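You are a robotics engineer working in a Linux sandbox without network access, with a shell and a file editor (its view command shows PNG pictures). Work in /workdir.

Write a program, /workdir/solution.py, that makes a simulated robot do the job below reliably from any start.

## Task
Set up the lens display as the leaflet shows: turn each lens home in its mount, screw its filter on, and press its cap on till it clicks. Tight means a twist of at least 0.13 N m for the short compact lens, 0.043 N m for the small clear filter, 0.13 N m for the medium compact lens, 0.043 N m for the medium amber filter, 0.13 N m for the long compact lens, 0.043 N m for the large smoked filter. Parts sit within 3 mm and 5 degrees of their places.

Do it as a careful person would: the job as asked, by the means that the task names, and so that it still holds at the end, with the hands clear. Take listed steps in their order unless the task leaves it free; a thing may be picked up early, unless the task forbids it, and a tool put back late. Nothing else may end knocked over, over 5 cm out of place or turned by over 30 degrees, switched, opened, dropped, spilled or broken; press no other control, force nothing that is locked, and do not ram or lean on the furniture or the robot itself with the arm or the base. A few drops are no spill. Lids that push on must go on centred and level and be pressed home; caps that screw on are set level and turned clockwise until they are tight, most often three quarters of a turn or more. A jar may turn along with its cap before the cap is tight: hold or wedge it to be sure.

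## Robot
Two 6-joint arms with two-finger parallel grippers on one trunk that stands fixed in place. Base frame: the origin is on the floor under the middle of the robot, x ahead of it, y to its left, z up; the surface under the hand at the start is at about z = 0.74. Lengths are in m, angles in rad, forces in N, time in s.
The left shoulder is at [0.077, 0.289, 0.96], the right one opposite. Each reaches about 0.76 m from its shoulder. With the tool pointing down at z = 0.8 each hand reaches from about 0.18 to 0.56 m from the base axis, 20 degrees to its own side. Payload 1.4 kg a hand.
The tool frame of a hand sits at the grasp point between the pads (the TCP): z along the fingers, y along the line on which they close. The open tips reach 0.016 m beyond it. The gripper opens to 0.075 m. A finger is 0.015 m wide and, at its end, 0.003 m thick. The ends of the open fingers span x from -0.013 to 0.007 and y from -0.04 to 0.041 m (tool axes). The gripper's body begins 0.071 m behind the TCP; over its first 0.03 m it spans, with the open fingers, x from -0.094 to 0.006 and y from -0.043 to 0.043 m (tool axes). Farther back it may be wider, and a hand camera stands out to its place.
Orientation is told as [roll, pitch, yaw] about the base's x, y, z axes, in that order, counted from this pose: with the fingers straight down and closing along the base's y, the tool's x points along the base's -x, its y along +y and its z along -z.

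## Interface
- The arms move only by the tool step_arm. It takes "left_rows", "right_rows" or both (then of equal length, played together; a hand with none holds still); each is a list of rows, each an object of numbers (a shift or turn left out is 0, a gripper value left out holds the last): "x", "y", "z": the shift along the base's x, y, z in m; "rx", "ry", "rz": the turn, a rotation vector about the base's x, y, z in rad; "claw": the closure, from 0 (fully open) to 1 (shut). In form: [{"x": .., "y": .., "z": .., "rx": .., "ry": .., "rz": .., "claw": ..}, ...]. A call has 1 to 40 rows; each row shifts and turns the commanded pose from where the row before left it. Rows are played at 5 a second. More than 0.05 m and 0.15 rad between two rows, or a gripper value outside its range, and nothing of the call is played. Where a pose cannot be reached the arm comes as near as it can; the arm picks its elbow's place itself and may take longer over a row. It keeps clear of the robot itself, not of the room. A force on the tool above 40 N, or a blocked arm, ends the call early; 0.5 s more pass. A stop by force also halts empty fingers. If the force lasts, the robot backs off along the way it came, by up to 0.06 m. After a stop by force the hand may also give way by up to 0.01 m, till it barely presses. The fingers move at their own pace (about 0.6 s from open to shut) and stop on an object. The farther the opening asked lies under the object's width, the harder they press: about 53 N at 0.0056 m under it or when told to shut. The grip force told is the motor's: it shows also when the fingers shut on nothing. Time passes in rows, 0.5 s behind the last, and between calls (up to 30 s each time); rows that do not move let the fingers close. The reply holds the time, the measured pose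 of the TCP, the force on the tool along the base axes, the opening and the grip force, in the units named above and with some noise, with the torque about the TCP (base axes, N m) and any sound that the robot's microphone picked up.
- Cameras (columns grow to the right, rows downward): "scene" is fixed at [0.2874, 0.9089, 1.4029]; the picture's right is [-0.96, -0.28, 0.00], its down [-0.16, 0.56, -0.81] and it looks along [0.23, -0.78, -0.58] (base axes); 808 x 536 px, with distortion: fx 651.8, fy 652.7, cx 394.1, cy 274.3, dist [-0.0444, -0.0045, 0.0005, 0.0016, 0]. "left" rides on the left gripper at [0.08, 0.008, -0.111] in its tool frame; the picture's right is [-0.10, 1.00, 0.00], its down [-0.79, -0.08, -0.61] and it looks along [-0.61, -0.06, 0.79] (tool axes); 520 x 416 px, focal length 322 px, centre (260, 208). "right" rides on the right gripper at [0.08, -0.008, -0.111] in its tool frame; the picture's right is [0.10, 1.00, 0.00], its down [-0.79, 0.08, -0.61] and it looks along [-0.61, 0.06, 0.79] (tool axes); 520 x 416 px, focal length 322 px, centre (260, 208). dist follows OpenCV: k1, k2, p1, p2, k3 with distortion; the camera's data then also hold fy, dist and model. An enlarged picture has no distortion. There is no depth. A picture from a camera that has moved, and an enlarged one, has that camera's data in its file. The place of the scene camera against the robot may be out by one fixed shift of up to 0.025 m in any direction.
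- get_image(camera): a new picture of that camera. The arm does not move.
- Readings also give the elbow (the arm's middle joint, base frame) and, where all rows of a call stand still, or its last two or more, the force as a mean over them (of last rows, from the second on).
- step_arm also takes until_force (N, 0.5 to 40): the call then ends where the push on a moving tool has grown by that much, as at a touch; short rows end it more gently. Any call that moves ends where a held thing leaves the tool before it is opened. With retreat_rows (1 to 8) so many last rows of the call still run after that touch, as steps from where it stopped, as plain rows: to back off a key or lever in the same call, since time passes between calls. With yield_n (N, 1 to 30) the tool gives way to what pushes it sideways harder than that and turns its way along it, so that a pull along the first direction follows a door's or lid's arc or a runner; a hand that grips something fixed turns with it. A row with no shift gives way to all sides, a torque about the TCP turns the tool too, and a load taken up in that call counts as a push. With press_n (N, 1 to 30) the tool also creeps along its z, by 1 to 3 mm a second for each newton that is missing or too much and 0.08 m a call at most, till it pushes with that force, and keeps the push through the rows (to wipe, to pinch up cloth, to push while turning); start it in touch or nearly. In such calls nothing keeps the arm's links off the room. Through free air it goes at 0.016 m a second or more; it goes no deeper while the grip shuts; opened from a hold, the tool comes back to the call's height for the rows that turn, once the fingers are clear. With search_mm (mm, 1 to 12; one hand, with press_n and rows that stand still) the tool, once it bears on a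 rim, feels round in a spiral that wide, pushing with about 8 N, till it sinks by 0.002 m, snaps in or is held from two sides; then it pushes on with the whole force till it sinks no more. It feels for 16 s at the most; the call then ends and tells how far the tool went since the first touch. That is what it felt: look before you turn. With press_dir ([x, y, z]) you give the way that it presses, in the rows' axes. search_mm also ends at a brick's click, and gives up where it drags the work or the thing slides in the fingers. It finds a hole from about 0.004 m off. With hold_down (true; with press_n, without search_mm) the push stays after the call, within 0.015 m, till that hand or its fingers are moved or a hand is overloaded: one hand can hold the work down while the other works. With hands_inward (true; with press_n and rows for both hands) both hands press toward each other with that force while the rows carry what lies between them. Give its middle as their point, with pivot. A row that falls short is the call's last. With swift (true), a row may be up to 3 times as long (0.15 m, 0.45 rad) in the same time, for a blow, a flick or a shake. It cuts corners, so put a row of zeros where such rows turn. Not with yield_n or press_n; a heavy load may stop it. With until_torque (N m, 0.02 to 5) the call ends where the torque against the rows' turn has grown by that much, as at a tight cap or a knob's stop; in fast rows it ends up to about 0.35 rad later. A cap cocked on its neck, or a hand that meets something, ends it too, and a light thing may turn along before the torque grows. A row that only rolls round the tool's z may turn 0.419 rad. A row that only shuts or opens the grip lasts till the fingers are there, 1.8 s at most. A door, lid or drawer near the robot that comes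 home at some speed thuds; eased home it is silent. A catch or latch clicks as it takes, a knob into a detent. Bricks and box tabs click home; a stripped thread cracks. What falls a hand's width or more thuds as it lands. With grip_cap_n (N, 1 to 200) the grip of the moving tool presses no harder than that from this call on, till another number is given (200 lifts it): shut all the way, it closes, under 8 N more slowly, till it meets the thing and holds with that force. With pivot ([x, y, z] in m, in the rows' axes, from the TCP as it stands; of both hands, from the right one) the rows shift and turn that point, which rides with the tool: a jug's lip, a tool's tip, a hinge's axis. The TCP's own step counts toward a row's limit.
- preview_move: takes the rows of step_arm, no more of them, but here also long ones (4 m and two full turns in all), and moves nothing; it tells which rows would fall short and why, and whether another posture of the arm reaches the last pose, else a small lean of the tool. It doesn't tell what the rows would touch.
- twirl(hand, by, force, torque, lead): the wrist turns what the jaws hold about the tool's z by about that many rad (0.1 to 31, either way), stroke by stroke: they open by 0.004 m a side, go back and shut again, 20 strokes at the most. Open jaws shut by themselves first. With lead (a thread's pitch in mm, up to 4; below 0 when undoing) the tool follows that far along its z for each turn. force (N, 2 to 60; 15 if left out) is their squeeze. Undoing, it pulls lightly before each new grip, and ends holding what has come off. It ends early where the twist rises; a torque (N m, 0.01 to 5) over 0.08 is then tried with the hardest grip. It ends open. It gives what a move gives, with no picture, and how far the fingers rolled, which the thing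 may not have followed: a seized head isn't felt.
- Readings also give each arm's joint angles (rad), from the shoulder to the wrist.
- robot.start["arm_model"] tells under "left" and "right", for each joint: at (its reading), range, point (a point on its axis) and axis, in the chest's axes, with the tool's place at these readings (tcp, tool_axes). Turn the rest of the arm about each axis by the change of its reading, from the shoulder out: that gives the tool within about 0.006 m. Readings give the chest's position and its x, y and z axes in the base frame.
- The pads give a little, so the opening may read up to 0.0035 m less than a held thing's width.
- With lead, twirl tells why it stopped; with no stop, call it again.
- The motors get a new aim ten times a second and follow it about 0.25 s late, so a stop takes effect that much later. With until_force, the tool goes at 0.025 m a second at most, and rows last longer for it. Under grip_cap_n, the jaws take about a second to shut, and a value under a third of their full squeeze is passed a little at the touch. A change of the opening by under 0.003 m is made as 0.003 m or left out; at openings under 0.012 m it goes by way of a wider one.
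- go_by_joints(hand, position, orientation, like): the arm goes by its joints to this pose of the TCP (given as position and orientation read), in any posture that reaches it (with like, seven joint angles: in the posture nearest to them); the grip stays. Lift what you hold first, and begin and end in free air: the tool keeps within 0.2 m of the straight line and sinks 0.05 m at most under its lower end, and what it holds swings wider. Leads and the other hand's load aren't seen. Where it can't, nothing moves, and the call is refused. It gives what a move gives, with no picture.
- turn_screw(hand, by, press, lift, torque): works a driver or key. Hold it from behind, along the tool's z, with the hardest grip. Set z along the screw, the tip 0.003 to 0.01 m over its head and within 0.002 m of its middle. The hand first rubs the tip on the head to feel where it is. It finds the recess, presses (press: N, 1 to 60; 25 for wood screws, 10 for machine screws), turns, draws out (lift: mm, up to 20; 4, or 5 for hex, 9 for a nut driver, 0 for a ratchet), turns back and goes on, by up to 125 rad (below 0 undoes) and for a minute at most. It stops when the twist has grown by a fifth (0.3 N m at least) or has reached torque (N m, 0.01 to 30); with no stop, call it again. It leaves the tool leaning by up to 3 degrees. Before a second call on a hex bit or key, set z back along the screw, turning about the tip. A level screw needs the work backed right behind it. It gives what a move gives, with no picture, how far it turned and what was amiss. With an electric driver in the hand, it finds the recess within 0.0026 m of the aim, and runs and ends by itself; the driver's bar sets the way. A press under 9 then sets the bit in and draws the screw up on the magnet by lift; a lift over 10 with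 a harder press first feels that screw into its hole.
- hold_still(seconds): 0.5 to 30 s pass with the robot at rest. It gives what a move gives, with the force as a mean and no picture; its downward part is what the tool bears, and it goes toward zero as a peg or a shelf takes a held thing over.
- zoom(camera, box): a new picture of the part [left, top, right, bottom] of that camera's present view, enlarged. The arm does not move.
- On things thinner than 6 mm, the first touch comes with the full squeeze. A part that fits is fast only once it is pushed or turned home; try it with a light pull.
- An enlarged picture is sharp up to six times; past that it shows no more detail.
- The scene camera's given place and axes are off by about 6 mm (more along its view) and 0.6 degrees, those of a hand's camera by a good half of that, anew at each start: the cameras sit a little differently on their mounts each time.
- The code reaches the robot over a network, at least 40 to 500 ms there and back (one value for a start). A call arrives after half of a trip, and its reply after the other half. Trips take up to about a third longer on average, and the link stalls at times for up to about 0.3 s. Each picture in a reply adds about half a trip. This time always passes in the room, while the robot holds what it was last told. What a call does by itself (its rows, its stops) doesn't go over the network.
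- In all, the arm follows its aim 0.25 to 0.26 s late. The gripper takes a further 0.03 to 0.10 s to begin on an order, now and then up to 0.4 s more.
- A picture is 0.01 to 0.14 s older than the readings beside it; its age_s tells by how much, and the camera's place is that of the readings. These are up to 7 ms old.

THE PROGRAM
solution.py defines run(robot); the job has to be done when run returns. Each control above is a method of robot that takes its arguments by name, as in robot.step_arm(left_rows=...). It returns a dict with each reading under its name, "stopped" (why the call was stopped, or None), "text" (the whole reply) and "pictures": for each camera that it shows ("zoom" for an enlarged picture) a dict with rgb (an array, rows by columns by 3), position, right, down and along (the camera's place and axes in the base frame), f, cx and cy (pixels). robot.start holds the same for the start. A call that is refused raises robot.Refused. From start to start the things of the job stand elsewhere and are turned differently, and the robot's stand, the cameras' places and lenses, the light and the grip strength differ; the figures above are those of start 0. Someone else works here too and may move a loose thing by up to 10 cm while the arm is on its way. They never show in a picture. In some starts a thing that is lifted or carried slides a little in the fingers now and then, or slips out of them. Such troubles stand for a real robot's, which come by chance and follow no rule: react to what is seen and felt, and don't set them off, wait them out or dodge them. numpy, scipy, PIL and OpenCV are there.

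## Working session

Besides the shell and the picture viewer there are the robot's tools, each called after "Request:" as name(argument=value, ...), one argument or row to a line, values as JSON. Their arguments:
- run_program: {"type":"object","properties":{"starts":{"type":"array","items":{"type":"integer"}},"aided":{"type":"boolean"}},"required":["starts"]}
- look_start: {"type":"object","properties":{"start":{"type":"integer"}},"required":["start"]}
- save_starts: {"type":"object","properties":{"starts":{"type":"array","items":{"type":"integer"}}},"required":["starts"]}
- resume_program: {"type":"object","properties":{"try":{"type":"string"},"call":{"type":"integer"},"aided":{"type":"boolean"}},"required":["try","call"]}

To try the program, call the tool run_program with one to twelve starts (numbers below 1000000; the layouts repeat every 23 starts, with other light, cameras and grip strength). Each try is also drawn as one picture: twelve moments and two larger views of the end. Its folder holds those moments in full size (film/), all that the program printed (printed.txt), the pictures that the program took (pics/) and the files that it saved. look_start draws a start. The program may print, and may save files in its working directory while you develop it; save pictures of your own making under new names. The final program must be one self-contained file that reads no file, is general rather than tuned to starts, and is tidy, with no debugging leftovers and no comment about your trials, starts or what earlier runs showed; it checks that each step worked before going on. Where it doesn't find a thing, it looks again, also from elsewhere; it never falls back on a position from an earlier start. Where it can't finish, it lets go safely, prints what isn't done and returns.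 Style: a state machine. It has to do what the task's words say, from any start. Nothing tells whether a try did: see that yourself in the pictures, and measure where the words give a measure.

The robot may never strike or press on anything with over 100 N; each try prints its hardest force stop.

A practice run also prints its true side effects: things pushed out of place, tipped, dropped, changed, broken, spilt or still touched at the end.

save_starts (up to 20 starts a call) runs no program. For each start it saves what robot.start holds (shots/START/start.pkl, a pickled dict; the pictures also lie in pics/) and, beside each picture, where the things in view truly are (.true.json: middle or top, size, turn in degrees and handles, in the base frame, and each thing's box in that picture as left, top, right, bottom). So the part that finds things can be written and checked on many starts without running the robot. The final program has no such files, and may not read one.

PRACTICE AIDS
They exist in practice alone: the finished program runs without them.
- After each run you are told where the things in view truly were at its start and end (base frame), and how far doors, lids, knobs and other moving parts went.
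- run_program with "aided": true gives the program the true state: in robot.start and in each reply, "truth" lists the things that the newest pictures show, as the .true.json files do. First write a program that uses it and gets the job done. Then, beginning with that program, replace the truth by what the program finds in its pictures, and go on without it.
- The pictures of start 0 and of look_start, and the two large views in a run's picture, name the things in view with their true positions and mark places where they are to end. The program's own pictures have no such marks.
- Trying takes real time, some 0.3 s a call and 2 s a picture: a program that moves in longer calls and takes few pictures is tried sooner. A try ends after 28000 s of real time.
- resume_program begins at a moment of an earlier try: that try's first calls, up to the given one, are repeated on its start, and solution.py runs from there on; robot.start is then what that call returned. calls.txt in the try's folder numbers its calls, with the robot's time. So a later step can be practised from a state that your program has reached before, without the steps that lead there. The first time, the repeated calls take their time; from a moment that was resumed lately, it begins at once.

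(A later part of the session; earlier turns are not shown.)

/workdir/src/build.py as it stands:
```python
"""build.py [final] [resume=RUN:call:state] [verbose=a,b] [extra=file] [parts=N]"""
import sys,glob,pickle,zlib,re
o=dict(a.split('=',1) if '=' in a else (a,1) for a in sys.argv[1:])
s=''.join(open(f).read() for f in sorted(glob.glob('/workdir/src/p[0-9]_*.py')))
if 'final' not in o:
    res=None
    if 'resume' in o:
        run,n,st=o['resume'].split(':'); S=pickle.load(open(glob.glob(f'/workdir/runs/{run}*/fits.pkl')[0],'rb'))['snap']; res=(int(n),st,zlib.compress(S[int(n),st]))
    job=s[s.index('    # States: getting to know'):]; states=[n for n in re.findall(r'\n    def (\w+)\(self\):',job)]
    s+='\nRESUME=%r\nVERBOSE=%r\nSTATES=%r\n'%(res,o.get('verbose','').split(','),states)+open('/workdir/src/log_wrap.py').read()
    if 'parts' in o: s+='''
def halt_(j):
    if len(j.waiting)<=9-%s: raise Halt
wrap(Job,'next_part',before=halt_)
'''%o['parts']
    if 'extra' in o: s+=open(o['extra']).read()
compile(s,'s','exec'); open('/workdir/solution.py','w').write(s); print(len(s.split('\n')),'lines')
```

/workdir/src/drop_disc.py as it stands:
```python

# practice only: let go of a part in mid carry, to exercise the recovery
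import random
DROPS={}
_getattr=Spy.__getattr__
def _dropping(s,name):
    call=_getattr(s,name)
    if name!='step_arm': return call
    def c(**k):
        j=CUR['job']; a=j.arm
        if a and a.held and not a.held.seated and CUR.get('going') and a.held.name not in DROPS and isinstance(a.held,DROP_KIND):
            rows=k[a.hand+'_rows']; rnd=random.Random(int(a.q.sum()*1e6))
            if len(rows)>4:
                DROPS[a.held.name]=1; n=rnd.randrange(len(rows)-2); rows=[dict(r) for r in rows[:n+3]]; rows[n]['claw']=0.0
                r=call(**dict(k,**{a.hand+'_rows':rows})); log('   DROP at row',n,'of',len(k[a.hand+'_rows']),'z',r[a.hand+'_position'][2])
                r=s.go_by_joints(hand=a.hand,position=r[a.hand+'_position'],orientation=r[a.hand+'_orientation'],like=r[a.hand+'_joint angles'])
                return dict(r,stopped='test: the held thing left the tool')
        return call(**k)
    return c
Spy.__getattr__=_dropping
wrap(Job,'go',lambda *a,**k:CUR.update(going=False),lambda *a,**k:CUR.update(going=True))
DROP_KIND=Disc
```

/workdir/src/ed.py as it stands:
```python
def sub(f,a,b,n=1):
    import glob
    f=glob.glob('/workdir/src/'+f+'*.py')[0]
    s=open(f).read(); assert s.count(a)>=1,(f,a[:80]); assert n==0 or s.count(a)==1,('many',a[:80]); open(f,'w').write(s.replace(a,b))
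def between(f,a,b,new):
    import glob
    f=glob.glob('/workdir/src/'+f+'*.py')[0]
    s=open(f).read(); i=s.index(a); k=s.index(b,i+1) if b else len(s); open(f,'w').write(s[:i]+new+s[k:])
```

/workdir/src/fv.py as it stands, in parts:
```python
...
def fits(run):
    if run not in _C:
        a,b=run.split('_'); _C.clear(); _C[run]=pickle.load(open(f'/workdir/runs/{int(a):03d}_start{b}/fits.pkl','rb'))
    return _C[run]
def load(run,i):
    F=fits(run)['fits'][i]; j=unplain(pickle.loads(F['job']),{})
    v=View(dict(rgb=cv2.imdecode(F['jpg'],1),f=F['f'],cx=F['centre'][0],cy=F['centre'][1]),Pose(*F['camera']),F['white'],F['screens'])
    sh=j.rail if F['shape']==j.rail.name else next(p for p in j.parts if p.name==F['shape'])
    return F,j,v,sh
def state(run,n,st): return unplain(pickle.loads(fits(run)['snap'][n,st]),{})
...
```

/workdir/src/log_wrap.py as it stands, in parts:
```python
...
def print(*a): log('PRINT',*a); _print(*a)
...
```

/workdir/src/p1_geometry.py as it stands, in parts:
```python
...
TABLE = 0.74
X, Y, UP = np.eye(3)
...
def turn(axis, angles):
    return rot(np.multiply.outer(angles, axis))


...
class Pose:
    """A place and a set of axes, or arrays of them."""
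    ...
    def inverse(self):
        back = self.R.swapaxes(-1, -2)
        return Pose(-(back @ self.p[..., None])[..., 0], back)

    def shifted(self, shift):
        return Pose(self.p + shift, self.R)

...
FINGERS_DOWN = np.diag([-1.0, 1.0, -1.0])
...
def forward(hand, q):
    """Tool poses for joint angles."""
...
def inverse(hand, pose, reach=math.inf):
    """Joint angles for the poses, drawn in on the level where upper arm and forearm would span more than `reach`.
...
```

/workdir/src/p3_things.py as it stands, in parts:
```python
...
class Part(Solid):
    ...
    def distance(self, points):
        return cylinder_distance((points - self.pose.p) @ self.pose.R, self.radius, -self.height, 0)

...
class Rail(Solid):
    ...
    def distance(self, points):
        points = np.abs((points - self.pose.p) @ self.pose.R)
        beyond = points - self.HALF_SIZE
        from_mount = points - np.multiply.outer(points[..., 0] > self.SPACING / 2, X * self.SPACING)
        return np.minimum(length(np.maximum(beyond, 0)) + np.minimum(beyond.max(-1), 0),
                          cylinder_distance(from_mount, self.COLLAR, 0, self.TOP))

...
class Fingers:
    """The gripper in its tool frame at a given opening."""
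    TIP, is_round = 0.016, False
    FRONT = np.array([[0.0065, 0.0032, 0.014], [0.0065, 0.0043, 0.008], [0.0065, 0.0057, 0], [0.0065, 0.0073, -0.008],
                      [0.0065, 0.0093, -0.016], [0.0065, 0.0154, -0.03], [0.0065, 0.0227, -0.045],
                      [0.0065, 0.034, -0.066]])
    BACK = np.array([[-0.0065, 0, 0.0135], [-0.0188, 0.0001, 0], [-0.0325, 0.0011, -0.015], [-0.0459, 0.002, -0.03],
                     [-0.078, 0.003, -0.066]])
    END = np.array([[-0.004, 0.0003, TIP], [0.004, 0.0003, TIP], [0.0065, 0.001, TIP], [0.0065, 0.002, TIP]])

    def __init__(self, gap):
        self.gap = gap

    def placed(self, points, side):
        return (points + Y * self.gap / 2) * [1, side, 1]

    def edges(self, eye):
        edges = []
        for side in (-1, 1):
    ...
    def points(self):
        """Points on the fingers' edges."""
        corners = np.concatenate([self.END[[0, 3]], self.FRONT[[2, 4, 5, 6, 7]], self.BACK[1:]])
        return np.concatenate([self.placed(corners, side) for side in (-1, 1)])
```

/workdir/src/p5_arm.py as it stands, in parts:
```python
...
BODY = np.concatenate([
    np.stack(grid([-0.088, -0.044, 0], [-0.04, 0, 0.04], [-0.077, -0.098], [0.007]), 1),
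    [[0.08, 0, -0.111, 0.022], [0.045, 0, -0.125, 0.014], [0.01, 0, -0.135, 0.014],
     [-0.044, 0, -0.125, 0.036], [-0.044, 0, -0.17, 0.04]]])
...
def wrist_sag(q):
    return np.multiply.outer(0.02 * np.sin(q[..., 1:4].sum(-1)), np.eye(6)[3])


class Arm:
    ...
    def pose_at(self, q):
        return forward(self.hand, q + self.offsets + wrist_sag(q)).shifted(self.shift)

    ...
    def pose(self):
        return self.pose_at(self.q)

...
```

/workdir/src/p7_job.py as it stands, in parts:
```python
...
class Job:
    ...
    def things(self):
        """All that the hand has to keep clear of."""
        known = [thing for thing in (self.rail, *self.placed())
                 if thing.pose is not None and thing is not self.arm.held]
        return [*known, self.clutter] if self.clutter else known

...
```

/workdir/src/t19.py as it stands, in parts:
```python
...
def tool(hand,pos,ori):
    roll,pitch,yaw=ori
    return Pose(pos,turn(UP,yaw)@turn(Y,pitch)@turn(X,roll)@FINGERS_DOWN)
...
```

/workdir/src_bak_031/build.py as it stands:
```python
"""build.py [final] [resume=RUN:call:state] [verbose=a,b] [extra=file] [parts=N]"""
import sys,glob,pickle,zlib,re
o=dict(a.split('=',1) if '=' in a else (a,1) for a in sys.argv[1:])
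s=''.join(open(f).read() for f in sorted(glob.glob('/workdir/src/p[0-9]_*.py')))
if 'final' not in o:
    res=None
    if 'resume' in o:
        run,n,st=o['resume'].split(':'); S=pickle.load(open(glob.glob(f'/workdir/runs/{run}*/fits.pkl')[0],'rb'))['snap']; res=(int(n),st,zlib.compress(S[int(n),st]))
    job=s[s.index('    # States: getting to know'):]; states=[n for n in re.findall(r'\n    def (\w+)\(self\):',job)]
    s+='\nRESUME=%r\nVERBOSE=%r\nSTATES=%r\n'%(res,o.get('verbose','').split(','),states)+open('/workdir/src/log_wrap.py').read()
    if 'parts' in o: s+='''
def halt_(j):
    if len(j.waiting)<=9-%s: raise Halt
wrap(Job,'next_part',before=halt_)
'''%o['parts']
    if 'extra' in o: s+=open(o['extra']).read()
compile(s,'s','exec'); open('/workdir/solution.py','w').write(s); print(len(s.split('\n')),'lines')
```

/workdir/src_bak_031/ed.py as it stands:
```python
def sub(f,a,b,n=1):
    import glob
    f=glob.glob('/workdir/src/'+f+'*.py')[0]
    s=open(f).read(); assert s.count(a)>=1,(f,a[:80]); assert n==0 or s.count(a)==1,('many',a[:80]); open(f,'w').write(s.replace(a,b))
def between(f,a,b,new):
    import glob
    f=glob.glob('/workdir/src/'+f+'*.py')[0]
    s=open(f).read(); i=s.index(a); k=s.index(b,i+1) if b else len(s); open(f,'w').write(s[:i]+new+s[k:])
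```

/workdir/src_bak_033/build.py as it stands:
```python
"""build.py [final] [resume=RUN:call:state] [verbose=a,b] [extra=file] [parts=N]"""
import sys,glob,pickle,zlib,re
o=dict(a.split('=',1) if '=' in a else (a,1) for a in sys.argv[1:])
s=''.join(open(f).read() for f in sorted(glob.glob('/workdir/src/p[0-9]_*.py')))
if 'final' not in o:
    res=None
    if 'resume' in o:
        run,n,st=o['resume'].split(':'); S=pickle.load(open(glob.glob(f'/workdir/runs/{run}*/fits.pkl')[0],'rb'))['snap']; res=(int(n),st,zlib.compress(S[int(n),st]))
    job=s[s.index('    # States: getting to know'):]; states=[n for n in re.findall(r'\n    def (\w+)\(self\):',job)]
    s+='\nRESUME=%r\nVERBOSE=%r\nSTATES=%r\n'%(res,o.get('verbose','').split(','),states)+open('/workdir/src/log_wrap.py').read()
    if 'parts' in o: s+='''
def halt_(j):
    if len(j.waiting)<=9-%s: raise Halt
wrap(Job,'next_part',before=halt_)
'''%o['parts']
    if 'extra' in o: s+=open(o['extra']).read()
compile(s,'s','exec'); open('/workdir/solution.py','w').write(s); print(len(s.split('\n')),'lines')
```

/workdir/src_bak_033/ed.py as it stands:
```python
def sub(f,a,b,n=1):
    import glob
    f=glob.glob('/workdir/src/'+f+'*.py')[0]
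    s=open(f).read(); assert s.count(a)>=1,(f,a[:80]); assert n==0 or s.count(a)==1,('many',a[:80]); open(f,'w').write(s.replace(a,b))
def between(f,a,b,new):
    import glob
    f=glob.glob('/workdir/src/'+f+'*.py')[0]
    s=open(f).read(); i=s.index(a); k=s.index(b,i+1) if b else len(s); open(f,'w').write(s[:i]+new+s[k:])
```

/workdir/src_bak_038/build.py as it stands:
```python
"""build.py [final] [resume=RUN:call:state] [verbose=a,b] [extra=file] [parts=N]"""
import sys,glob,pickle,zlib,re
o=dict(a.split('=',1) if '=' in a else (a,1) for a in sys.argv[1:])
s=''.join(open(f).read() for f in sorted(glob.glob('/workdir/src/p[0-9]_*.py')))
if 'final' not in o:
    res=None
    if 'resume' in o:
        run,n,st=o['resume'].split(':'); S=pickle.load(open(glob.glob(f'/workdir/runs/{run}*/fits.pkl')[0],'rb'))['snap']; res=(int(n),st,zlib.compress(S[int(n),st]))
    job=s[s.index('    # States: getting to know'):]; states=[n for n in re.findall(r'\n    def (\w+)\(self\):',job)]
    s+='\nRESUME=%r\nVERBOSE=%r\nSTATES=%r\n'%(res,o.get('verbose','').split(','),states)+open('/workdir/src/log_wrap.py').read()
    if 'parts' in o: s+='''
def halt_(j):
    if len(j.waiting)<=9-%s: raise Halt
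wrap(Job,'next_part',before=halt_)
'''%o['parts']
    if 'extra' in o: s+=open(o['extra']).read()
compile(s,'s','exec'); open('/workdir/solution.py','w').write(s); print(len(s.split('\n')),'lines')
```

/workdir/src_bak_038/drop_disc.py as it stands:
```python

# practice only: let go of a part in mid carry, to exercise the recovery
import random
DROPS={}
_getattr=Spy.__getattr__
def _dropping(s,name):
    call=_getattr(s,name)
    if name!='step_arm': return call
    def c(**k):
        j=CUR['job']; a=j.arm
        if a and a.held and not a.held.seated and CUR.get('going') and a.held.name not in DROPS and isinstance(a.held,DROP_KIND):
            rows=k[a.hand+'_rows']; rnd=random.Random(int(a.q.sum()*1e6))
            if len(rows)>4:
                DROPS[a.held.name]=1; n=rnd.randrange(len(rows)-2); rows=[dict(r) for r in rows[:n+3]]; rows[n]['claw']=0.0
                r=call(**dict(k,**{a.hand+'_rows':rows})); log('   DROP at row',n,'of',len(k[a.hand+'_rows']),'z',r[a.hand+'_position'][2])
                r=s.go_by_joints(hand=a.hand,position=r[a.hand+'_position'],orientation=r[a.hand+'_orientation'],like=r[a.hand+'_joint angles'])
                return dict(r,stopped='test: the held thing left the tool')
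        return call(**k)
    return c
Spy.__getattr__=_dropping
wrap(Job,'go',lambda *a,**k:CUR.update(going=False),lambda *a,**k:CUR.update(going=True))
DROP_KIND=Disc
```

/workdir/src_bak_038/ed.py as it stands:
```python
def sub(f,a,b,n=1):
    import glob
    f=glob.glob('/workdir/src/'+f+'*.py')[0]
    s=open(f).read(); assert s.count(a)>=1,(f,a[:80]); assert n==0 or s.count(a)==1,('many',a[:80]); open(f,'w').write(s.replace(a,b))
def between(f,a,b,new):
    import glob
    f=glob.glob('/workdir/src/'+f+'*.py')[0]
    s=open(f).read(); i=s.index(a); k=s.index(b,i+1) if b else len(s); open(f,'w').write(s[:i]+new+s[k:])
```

```bash
cd /workdir/src; grep -v "search#.*nowhere\|rest calls" ../runs/040_start105/log.txt | head -75 | cut -c1-165
```

```text
 157    0.0 == find medium lens left [338.2 273.5 766.1] 
 159  271.6     sync moved [-0.7 3.3 -2.0] lead [-0.9  0.9 -0.4  0.2  0.1 -0.3] [-0.2  0.3 -0.3  0.1  0.2 -0.3]
 182  296.2     search#5 medium lens [246.6 180.8 768.3][-0.02  0.02 -1.  ] true [246.0 181.0 767.0] tilt 180 yaw 95.0
 186  301.8     match#7 medium lens  OK 0.66 103 d [-1.2 -2.9 0.1] tilt 0.7
 186  301.8 == plan medium lens left [245.3 178.2 768.4] true [246.0 181.0 767.0] tilt 180 yaw 95.0
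 186  301.8    move left lean 140 cost 10.5 [379.1 79.1 767.0][0.7 0.7 0. ] spots 38
 186  301.8 == pick medium lens left [245.3 178.2 768.4] true [246.0 181.0 767.0] tilt 180 yaw 95.0
 187  310.8         rows 12 F [-0.8, 1.2, 1.6] T [-0.06, -0.01, -0.03] gap 0.075 z 0.8046
 190  312.7     match#8 medium lens  OK 0.65 73 d [-2.1 2.0 -1.2] tilt 0.9
 191  313.8         rows 1 F [0.5, -0.7, 0.3] T [0.02, 0.01, 0.01] gap 0.075 z 0.7964
 192  314.6         rows 1 F [0.0, 1.0, 0.7] T [0.0, 0.01, 0.0] gap 0.075 z 0.7967
 192  314.6     settle [-1.3 -1.0 1.5] -> [-1.3 -0.9 1.8] rot 0.5 calls 1
 193  316.3         rows 5 F [0.1, -1.4, 0.3] T [0.04, 0.0, 0.02] gap 0.075 z 0.7723
 195  317.4     match#9 medium lens  OK 1.00 72 d [1.4 0.3 0.8] tilt 1.7
 196  318.4         rows 1 F [-0.3, -1.0, -1.6] T [-0.04, 0.01, 0.0] gap 0.075 z 0.7680
 197  319.2         rows 1 F [0.0, -0.5, -0.6] T [-0.02, 0.02, -0.02] gap 0.075 z 0.7674
 197  319.2     settle [-1.7 -1.9 2.9] -> [-1.8 0.3 -1.9] rot 0.6 calls 2
 198  320.9         rows 1 F [-0.6, 0.3, 1.4] T [0.0, -0.02, -0.02] gap 0.0536 z 0.7674
 198  320.9     grip [53.6] 29.7 moved [0.0 0.0 0.0]
 199  322.6       ! stopped in row 7 (left hand): the held thing left the tool; the commanded pose is now the measured one []
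 199  322.6         rows 7 F [0.0, -0.6, -0.5] T [-0.03, -0.03, -0.01] gap 0.0384 z 0.8180
 199  322.6 PRINT medium lens: it is not in the fingers
 199  322.6 == recover medium lens left [244.4 180.8 768.0] true [246.0 179.0 767.0] tilt 180 yaw 93.0
 202  326.1 == find medium lens left [241.0 184.0 818.6] true [246.0 179.0 767.0] tilt 180 yaw 93.0
 206  331.2     match#11 medium lens  FAIL 0.25 44 d [-5.1 -2.5 -21.5] tilt 2.2
 210  335.9     match#13 medium lens  OK 0.60 110 d [5.4 -7.5 -49.0] tilt 2.0
 210  335.9 == plan medium lens left [245.6 176.8 769.7] true [246.0 179.0 767.0] tilt 180 yaw 93.0
 210  335.9    move left lean 140 cost 10.3 [379.1 79.1 767.0][0.7 0.7 0. ] spots 38
 210  335.9 == pick medium lens left [245.6 176.8 769.7] true [246.0 179.0 767.0] tilt 180 yaw 93.0
 211  345.9         rows 18 F [-1.9, 0.4, -0.7] T [0.03, 0.02, -0.04] gap 0.0745 z 0.8072
 214  347.9     match#14 medium lens  OK 0.83 91 d [-1.2 0.5 -2.3] tilt 1.1
 215  349.1         rows 1 F [-0.5, 0.6, 0.9] T [0.02, 0.04, 0.01] gap 0.0745 z 0.7965
 216  349.9         rows 1 F [1.0, 0.3, -0.6] T [-0.03, 0.0, 0.02] gap 0.0745 z 0.7968
 216  349.9     settle [0.7 0.2 0.4] -> [0.8 -0.0 0.7] rot 0.6 calls 1
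 217  351.5         rows 5 F [-0.2, -0.2, 0.7] T [0.04, 0.01, 0.03] gap 0.0745 z 0.7715
 219  352.6     match#15 medium lens  OK 1.00 70 d [-1.1 -0.5 0.5] tilt 0.5
 220  353.7         rows 1 F [0.4, 0.3, -0.7] T [-0.01, 0.04, -0.02] gap 0.0745 z 0.7707
 221  354.5         rows 1 F [0.9, 0.4, -0.5] T [0.0, -0.02, 0.02] gap 0.0745 z 0.7707
 221  354.5     settle [1.8 1.5 1.6] -> [-0.3 1.8 0.9] rot 0.2 calls 2
 222  356.2         rows 1 F [-0.4, 1.0, 1.2] T [0.05, -0.01, 0.05] gap 0.0531 z 0.7706
 222  356.2     grip [53.1] 29.3 moved [0.1 0.1 -0.1]
 223  358.2         rows 7 F [0.5, -0.2, -2.7] T [-0.06, -0.02, -0.01] gap 0.0531 z 0.8179
 223  358.2 == carry medium lens left [243.6 177.0 767.9] true [244.0 180.0 813.0] tilt 180 yaw 93.0
 228  370.2     match#16 medium lens held OK 1.00 47 d [-0.1 -0.2 -0.2] tilt 0.4
 228  370.2     bite [-87.8] lean 140
 228  370.2 == set_down medium lens left [358.6 59.6 815.7] true [358.0 60.0 813.0] tilt 90 yaw 136.0
 233  376.2     lower [-1.2 -0.8 -1.5] rot 0.6 calls 4 true [358.0 59.0 767.0] tilt 90 yaw 135.0
 236  379.5 == plan medium lens left [358.8 59.2 768.1] true [360.0 58.0 767.0] tilt 90 yaw 135.0
 236  379.5    move left lean 50 cost 5.4 [360.0 -60.0 794.0][0. 0. 1.] spots 33
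 236  379.5 == pick medium lens left [358.8 59.2 768.1] true [360.0 58.0 767.0] tilt 90 yaw 135.0
 237  386.9         rows 22 F [0.2, 0.3, -0.5] T [-0.03, 0.03, 0.01] gap 0.0741 z 0.8050
 240  388.8     match#17 medium lens  OK 0.97 176 d [1.5 -2.0 0.8] tilt 0.8
 241  389.9         rows 1 F [-1.0, 0.9, 0.5] T [0.03, 0.0, -0.04] gap 0.0741 z 0.7999
 242  390.7         rows 1 F [0.4, -0.1, 0.0] T [0.04, 0.01, 0.02] gap 0.0741 z 0.7982
 243  391.6         rows 1 F [-0.6, -0.6, 1.1] T [-0.01, 0.02, 0.0] gap 0.0741 z 0.7984
 243  391.6     settle [2.2 2.3 1.1] -> [0.2 0.2 -0.4] rot 0.2 calls 2
 244  393.2         rows 5 F [0.4, 2.9, 6.6] T [0.39, -0.84, 0.42] gap 0.0739 z 0.7802
 246  394.4     match#18 medium lens  OK 0.96 162 d [-1.6 -1.9 0.5] tilt 0.4
 247  395.8         rows 3 F [0.7, 5.8, 6.2] T [0.31, -0.61, 0.49] gap 0.0739 z 0.7785
 248  396.8         rows 2 F [0.1, 7.1, 8.0] T [0.41, -0.93, 0.64] gap 0.0739 z 0.7781
 249  397.9         rows 2 F [0.2, 6.7, 8.3] T [0.39, -0.89, 0.61] gap 0.0737 z 0.7793
 250  399.1         rows 3 F [1.1, 6.5, 7.7] T [0.37, -0.75, 0.6] gap 0.0739 z 0.7789
 251  400.2         rows 2 F [0.1, 7.3, 10.3] T [0.52, -1.08, 0.75] gap 0.0737 z 0.7780
 252  401.2         rows 2 F [0.5, 6.6, 7.0] T [0.32, -0.77, 0.58] gap 0.0739 z 0.7785
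 253  402.2         rows 2 F [2.3, 6.6, 7.7] T [0.47, -0.88, 0.65] gap 0.0739 z 0.7785
 254  403.2         rows 2 F [1.1, 7.0, 8.0] T [0.37, -0.85, 0.65] gap 0.0739 z 0.7784
 255  404.3         rows 2 F [0.4, 6.4, 9.4] T [0.56, -1.11, 0.67] gap 0.0737 z 0.7786
 256  405.3         rows 2 F [0.9, 7.5, 9.7] T [0.61, -1.06, 0.74] gap 0.0737 z 0.7785
 257  406.4         rows 2 F [1.7, 6.4, 7.7] T [0.45, -0.87, 0.64] gap 0.0739 z 0.7786
 258  407.4         rows 2 F [0.7, 5.4, 6.7] T [0.41, -0.8, 0.56] gap 0.0739 z 0.7785
 259  408.5         rows 2 F [0.0, 6.0, 7.3] T [0.4, -0.72, 0.51] gap 0.0739 z 0.7788
 260  409.5         rows 2 F [1.2, 6.5, 9.5] T [0.51, -1.02, 0.7] gap 0.0739 z 0.7788
 261  410.7         rows 2 F [1.8, 7.2, 12.1] T [0.72, -1.36, 0.81] gap 0.0737 z 0.7786
 262  411.7         rows 2 F [2.5, 7.2, 11.4] T [0.65, -1.25, 0.78] gap 0.0737 z 0.7784
 263  412.8         rows 2 F [1.9, 7.0, 10.4] T [0.55, -1.17, 0.64] gap 0.0739 z 0.7779
```

```bash
cd /workdir/src; cat > t49.py <<'E'
from fv import *
F=fits('40_105'); j=state('40_105',236,'pick'); arm=j.arms[0]; j.arm=arm
T=[t for t in F['trace'] if t['n'] in(244,250,261)]
for t in T:
    o=t['ori']; q=inverse('left',Pose(t['pos'],turn(UP,o[2])@turn(Y,o[1])@turn(X,o[0])@FINGERS_DOWN)); tool=arm.pose_at(q); print(t['n'],tool.p,tool.axis,tool.R[:,0],q)
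B=tool@BODY[:,:3]
for th in [Table,*j.things()]:
    d=th.distance(B)-BODY[:,3]; k=d.argmin(); print(getattr(th,'name',th),round(d.min(),4),BODY[k],B[k], round(th.distance(tool@Fingers(0.074).points()).min(),4))
print(j.rail.pose.p,j.parts[0].pose.p)
E
python t49.py; ls ../runs/040_start105/film; python fv.py 40_105:17,18 raw;grep -v "search#.*nowhere\|rest calls\|rows" ../runs/040_start105/log.txt | sed -n '42,70p' | cut -c1-150
```

```text
244 [0.3662 0.0614 0.7821] [-0.4043 -0.5102 -0.7591] [-0.5739 -0.5047  0.6449] [0.3196 0.9826 1.5023 0.9293 0.9052 0.9826]
250 [0.3653 0.0595 0.7808] [-0.3961 -0.5123 -0.762 ] [-0.5737 -0.5099  0.641 ] [0.3244 0.9752 1.52   0.9039 0.9045 0.9988]
261 [0.365  0.0591 0.7805] [-0.394  -0.5128 -0.7628] [-0.5772 -0.5078  0.6395] [0.3257 0.9734 1.524  0.8978 0.9044 0.9981]
<class 'dv.Table'> 0.0321 [-0.088  0.04  -0.077  0.007] [0.4175 0.1709 0.7791] 0.0221
lens display rail 0.0153 [-0.088 -0.04  -0.077  0.007] [0.4747 0.1155 0.7868] 0.02
short lens 0.0344 [-0.088  0.04  -0.098  0.007] [0.4258 0.1817 0.7951] 0.0687
medium lens 0.0445 [ 0.     0.    -0.077  0.007] [0.3953 0.0985 0.8392] 0.0046
long lens 0.2533 [-0.088  0.04  -0.098  0.007] [0.4258 0.1817 0.7951] 0.2787
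clear filter 0.3815 [ 0.    -0.04  -0.077  0.007] [0.424  0.0709 0.843 ] 0.3352
amber filter 0.2304 [ 0.    -0.04  -0.077  0.007] [0.424  0.0709 0.843 ] 0.1728
smoked filter 0.3005 [ 0.    -0.04  -0.077  0.007] [0.424  0.0709 0.843 ] 0.2505
small cap 0.2935 [ 0.    -0.04  -0.077  0.007] [0.424  0.0709 0.843 ] 0.2568
medium cap 0.3666 [ 0.    -0.04  -0.077  0.007] [0.424  0.0709 0.843 ] 0.3306
large cap 0.2114 [ 0.    -0.04  -0.077  0.007] [0.424  0.0709 0.843 ] 0.1704
<dv.Clutter object at 0x7f8f96274590> 0.0174 [-0.088  0.04  -0.077  0.007] [0.4175 0.1709 0.7791] 0.0188
[0.482  0.1237 0.7413] [0.4822 0.2166 0.7993]
00_0s.png
01_23s.png
02_54s.png
03_76s.png
04_97s.png
05_151s.png
06_203s.png
07_263s.png
08_329s.png
09_407s.png
10_535s.png
11_650s.png
 283  436.0 == plan medium lens left [362.1 54.8 765.9] true [360.0 58.0 767.0] tilt 90 yaw 135.0
 283  436.0    move left lean -100 cost 5.1 [320.0 7.0 767.0][0. 1. 0.] spots 33
 283  436.0 == pick medium lens left [362.1 54.8 765.9] true [360.0 58.0 767.0] tilt 90 yaw 135.0
 287  448.7     match#20 medium lens  OK 0.96 169 d [-3.1 1.7 3.1] tilt 0.7
 289  450.7     settle [0.7 -1.0 1.8] -> [0.7 -1.3 2.2] rot 0.3 calls 1
 293  454.6     match#21 medium lens  OK 0.90 164 d [1.0 1.7 -0.8] tilt 0.4
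 297  458.3     settle [-3.3 0.1 2.5] -> [-1.3 1.1 -1.1] rot 0.4 calls 4
 298  460.1     grip [53.6] 29.8 moved [-0.3 0.4 -0.2]
 299  462.1 == carry medium lens left [360.0 58.2 768.7] true [355.0 63.0 813.0] tilt 90 yaw 135.0
 303  469.0     match#22 medium lens held OK 1.00 142 d [-0.1 -0.2 1.3] tilt 0.5
 303  469.0     bite [-113.8] lean 100
 303  469.0 == set_down medium lens left [320.5 -19.7 818.8] true [322.0 -18.0 816.0] tilt 90 yaw 180.0
 308  475.3     lower [1.1 0.4 -1.2] rot 0.2 calls 4 true [322.0 -20.0 767.0] tilt 90 yaw 180.0
 311  478.8 == plan medium lens left [321.0 -19.6 768.8] true [324.0 -20.0 767.0] tilt 90 yaw 180.0
 311  478.8    move left lean -40 cost 3.4 [360.0 60.0 794.0][0. 0. 1.] spots 31
 311  478.8 == pick medium lens left [321.0 -19.6 768.8] true [324.0 -20.0 767.0] tilt 90 yaw 180.0
 315  487.0     match#23 medium lens  OK 0.97 72 d [2.2 -0.6 0.4] tilt 1.2
 318  490.1     settle [-2.8 2.0 -2.4] -> [1.9 -0.4 0.4] rot 0.2 calls 2
 321  492.8     match#24 medium lens  OK 1.00 68 d [-1.6 -1.5 0.3] tilt 1.5
 325  496.3     settle [-0.3 3.0 1.9] -> [-1.0 0.7 -0.6] rot 0.6 calls 4
 326  498.1     grip [53.1] 29.7 moved [-0.1 -0.4 0.1]
 327  500.2 == carry medium lens left [321.5 -21.8 769.3] true [319.0 -17.0 811.0] tilt 89 yaw 179.0
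 328  507.5       ! stopped in row 31 (left hand): the held thing left the tool; the commanded pose is now the measured one []
 328  507.5 PRINT medium lens: the left arm was stopped on its way (stopped in row 31 (left hand): the held thing left the tool; the commanded pose is
 328  507.5 == recover medium lens left [317.9 -19.6 814.6] true [342.0 57.0 767.0] tilt 0 yaw -172.0
 331  511.1 == find medium lens left [348.9 68.0 829.8] true [342.0 57.0 767.0] tilt 0 yaw -172.0
 335  517.3     search#25 medium lens [343.3 55.4 768.1][0.01 0.01 1.  ] true [342.0 57.0 767.0] tilt 0 yaw -172.0
 335  517.3 == plan medium lens left [343.3 55.4 768.1] true [342.0 57.0 767.0] tilt 0 yaw -172.0
 335  517.3    move left lean 4 cost 0.0 seat spots 31
```

```bash
cd /workdir; python - <<'E'
import cv2,numpy as np
a=cv2.imread('runs/040_start105/film/09_407s.png'); print(a.shape)
h,w=a.shape[:2]; b=cv2.resize(a[int(h*.3):int(h*.85),int(w*.25):int(w*.7)],None,fx=3,fy=3,interpolation=cv2.INTER_CUBIC)
b=cv2.LUT(b,((np.arange(256)/255)**0.6*255).astype(np.uint8)); cv2.imwrite('v/b.png',b)
E
```

```text
(400, 640, 3)
```

View /workdir/v/b.png

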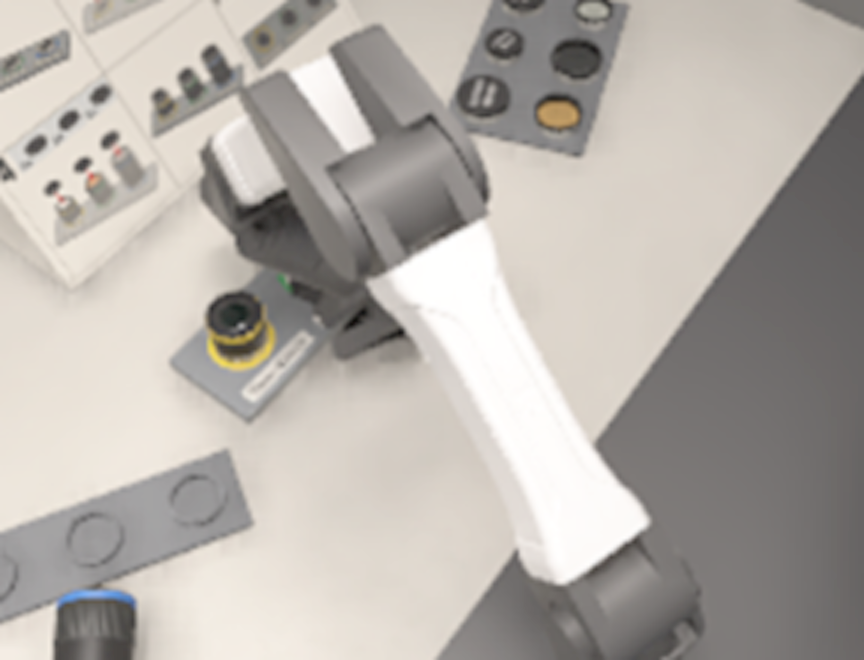

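```bash
cd /workdir/src; cat > t50.py <<'E'
from fv import *
import os
P=np.array([[-0.094,0.047,-0.05],[-0.094,-0.047,-0.05]]); rows=[]
for d in sorted(glob.glob('/workdir/runs/03[3-9]_start*/fits.pkl')):
    F=pickle.load(open(d,'rb')); name=d.split('/')[3]; best={}
    for t in F.get('trace',[]):
        if t['call']!='step_arm' or t['pos'] is None or 'lens' not in t['part']: continue
        o=t['ori']; h=t['hand']; q=inverse(h,Pose(t['pos'],turn(UP,o[2])@turn(Y,o[1])@turn(X,o[0])@FINGERS_DOWN))
        tool=forward(h,q+t['offsets']+wrist_sag(q)).shifted(t['shift']); c=tool@P; k=c[:,2].argmin(); z=c[k,2]-TABLE
        if z<0.035 and (t['part'] not in best or z<best[t['part']][0]): best[t['part']]=(z,name,t['n'],t['part'],c[k].round(3),t['F'],round(float(((tool@BODY[:,:3])[:,2]-BODY[:,3]).min()-TABLE),3))
    rows+=best.values()
for r in sorted(rows,key=lambda r:r[0])[:14]: print('%.3f'%r[0],*r[1:])
E
python t50.py
```

```text
-0.000 035_start49 131 short lens [0.424 0.395 0.74 ] [-1.6, 0.1, 3.0] 0.017
0.000 035_start50 133 short lens [0.433 0.191 0.74 ] [-0.3, 0.5, 3.5] 0.018
0.000 034_start24 376 long lens [0.41  0.067 0.74 ] [-1.6, 0.5, 2.0] 0.015
0.001 035_start53 143 short lens [0.399 0.502 0.741] [-1.3, 0.0, 1.3] 0.019
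0.001 033_start4 192 medium lens [0.388 0.565 0.741] [0.2, 0.3, -1.3] 0.02
0.002 035_start54 362 long lens [0.453 0.245 0.742] [-1.3, 0.9, 1.4] 0.017
0.003 035_start54 237 medium lens [0.453 0.208 0.743] [-1.2, 2.1, 2.5] 0.019
0.004 039_start111 272 long lens [0.332 0.333 0.744] [0.2, 1.0, 2.4] 0.019
0.004 033_start12 313 long lens [0.408 0.444 0.744] [-0.3, 0.1, 1.8] 0.02
0.004 034_start29 247 long lens [0.258 0.125 0.744] [-0.7, 0.2, 1.2] 0.02
0.004 037_start60 241 short lens [0.418 0.492 0.744] [1.1, 0.2, 0.2] 0.022
0.004 035_start60 748 long lens [0.435 0.324 0.744] [-0.7, 0.2, 0.9] 0.023
0.005 034_start24 259 medium lens [0.445 0.435 0.745] [0.2, 1.4, 0.4] 0.024
0.006 034_start12 317 long lens [0.408 0.444 0.746] [-1.2, -0.3, 2.8] 0.021
```

```bash
cd /workdir/src; python - <<'E'
from ed import *
sub('p3','''    END = np.array([[-0.004, 0.0003, TIP], [0.004, 0.0003, TIP], [0.0065, 0.001, TIP], [0.0065, 0.002, TIP]])
''','''    END = np.array([[-0.004, 0.0003, TIP], [0.004, 0.0003, TIP], [0.0065, 0.001, TIP], [0.0065, 0.002, TIP]])
    HEEL = np.array([[-0.094, 0.01, -0.049], [-0.094, -0.015, -0.049]])
''')
sub('p3','''self.FRONT[[2, 4, 5, 6, 7]], self.BACK[1:]])''','''self.FRONT[[2, 4, 5, 6, 7]], self.BACK[1:], self.HEEL])''')
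E
cat t40.py; time python t40.py 2>&1 | tail -30 | cut -c1-200
```

```text
from t12 import *
import fv
arms=[Arm(FakeRobot(st),h) for h in SIDE]
def solve(p,spots,things,arms=arms):
    o=''
    for k in range(14):
        m=plan_move(arms,p,spots,things,[]); lying=isinstance(p,Lens) and abs(p.pose.axis[2])<0.3
        if lying and (m is None or far_out(p) and m.cost>9) and 'S' not in o[-1:]:
            a=min(arms,key=lambda a:length(p.middle-SHOULDER[a.hand]))
            try: t,w=plan_roll(a,p,things)
            except Trouble: return o+'NOROLL'
            new=p.pose.shifted(w/2)
            if min(t.distance(new@p.hull()).min() for t in things if t is not p and isinstance(t,Solid))<-0.002: o+='S'; continue
            p.pose=new; o+='~'; continue
        if m is None: return o+'NONE'
        o+=m.arm.hand[0]
        if m.place is None: return o
        p.pose=m.place
    return o+'LOOP'
if __name__=='__main__':
  for s in range(23):
    rail,parts,spots=bed(s); out=[]
    for p in parts:
        o=solve(p,spots,[rail]+parts); p.pose=p.seat(); p.seated=True
        try: a,g=plan_stroke(arms,p,[rail]+parts); o+='|%s%d'%(a.hand[0],5*len(g.p)-5)
        except Trouble: o+='|NOSTROKE'
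        out.append(o)
    print(s,' '.join(out))
0 l|r80 l|l180 ~~~~~~lll|l180 r|l165 r|l180 r|l180 r|l160 r|l180 l|l180
1 l|r80 ~lll|l90 lll|l180 r|r80 r|l90 r|l140 r|r80 r|l90 r|l140
2 l|l180 l|l180 lll|l180 r|l180 l|l180 r|l180 l|l200 r|l180 l|l180
3 r|l180 lll|l180 lll|l180 r|l180 r|l180 r|l180 r|l180 r|l180 r|l180
4 l|r85 ll|l180 lll|l180 r|l170 r|l180 r|l180 r|l160 r|l180 r|l180
5 l|r90 l|l180 ~~lll|l180 r|l180 l|l180 l|l180 r|l165 r|l180 l|l180
6 l|l180 l|l180 ll|l90 r|l180 l|l180 l|l100 r|l180 rl|l180 l|l90
7 l|l180 l|l180 lll|l180 rl|l180 r|l180 r|l180 rl|l180 r|l180 r|l180
8 ll|l90 l|l140 ll|l180 r|l70 r|l130 r|l180 r|l70 r|l130 r|l180
9 l|l180 l|l180 ll|l90 r|l180 l|l170 rl|l80 r|l180 r|l140 l|l80
10 l|l80 l|l180 ll|l180 r|l90 l|l170 r|l180 l|l60 r|l170 l|l180
11 l|l180 l|l180 lll|l180 r|l180 l|l180 l|l180 l|l180 r|l180 l|l180
12 l|l80 l|l140 lll|l180 r|l90 l|l130 r|l180 l|l90 r|l130 r|l180
13 l|l180 ll|l180 ll|l140 rl|l180 l|l190 r|l130 rl|l180 r|l180 r|l120
14 l|l180 ll|l110 lll|l65 r|l180 r|l100 rl|l80 r|l180 r|l100 l|l80
15 l|l180 l|l180 lll|l100 rl|l180 l|l180 r|l110 rl|l180 r|l180 r|l100
16 l|l180 l|l180 ll|l90 r|l180 r|l180 r|l80 r|l180 r|l180 l|l90
17 l|l180 l|l180 lll|l80 r|l180 r|l140 r|l90 r|l180 r|l140 r|l90
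18 l|l180 l|l110 ~~~~lll|l70 r|l180 r|l110 r|l80 r|l180 r|l110 l|l80
19 l|l180 l|l180 lll|l160 r|l180 r|l180 r|l180 r|l180 r|l180 r|l180
20 l|r170 l|l180 ll|l180 r|r130 r|l180 r|l180 r|r130 r|l180 r|l180
21 l|l85 l|l180 ~~~~~~ll|l180 r|l160 l|l180 l|l180 r|l160 r|l180 l|l180
22 l|l180 l|l180 ll|l180 r|l180 l|l180 r|l180 l|l180 r|l180 r|l180
real	3m35.464s
user	3m29.761s
sys	0m5.754s
```

```bash
cd /workdir/src; python build.py extra=drop_disc.py verbose=roll
```

```text
2305 lines
```

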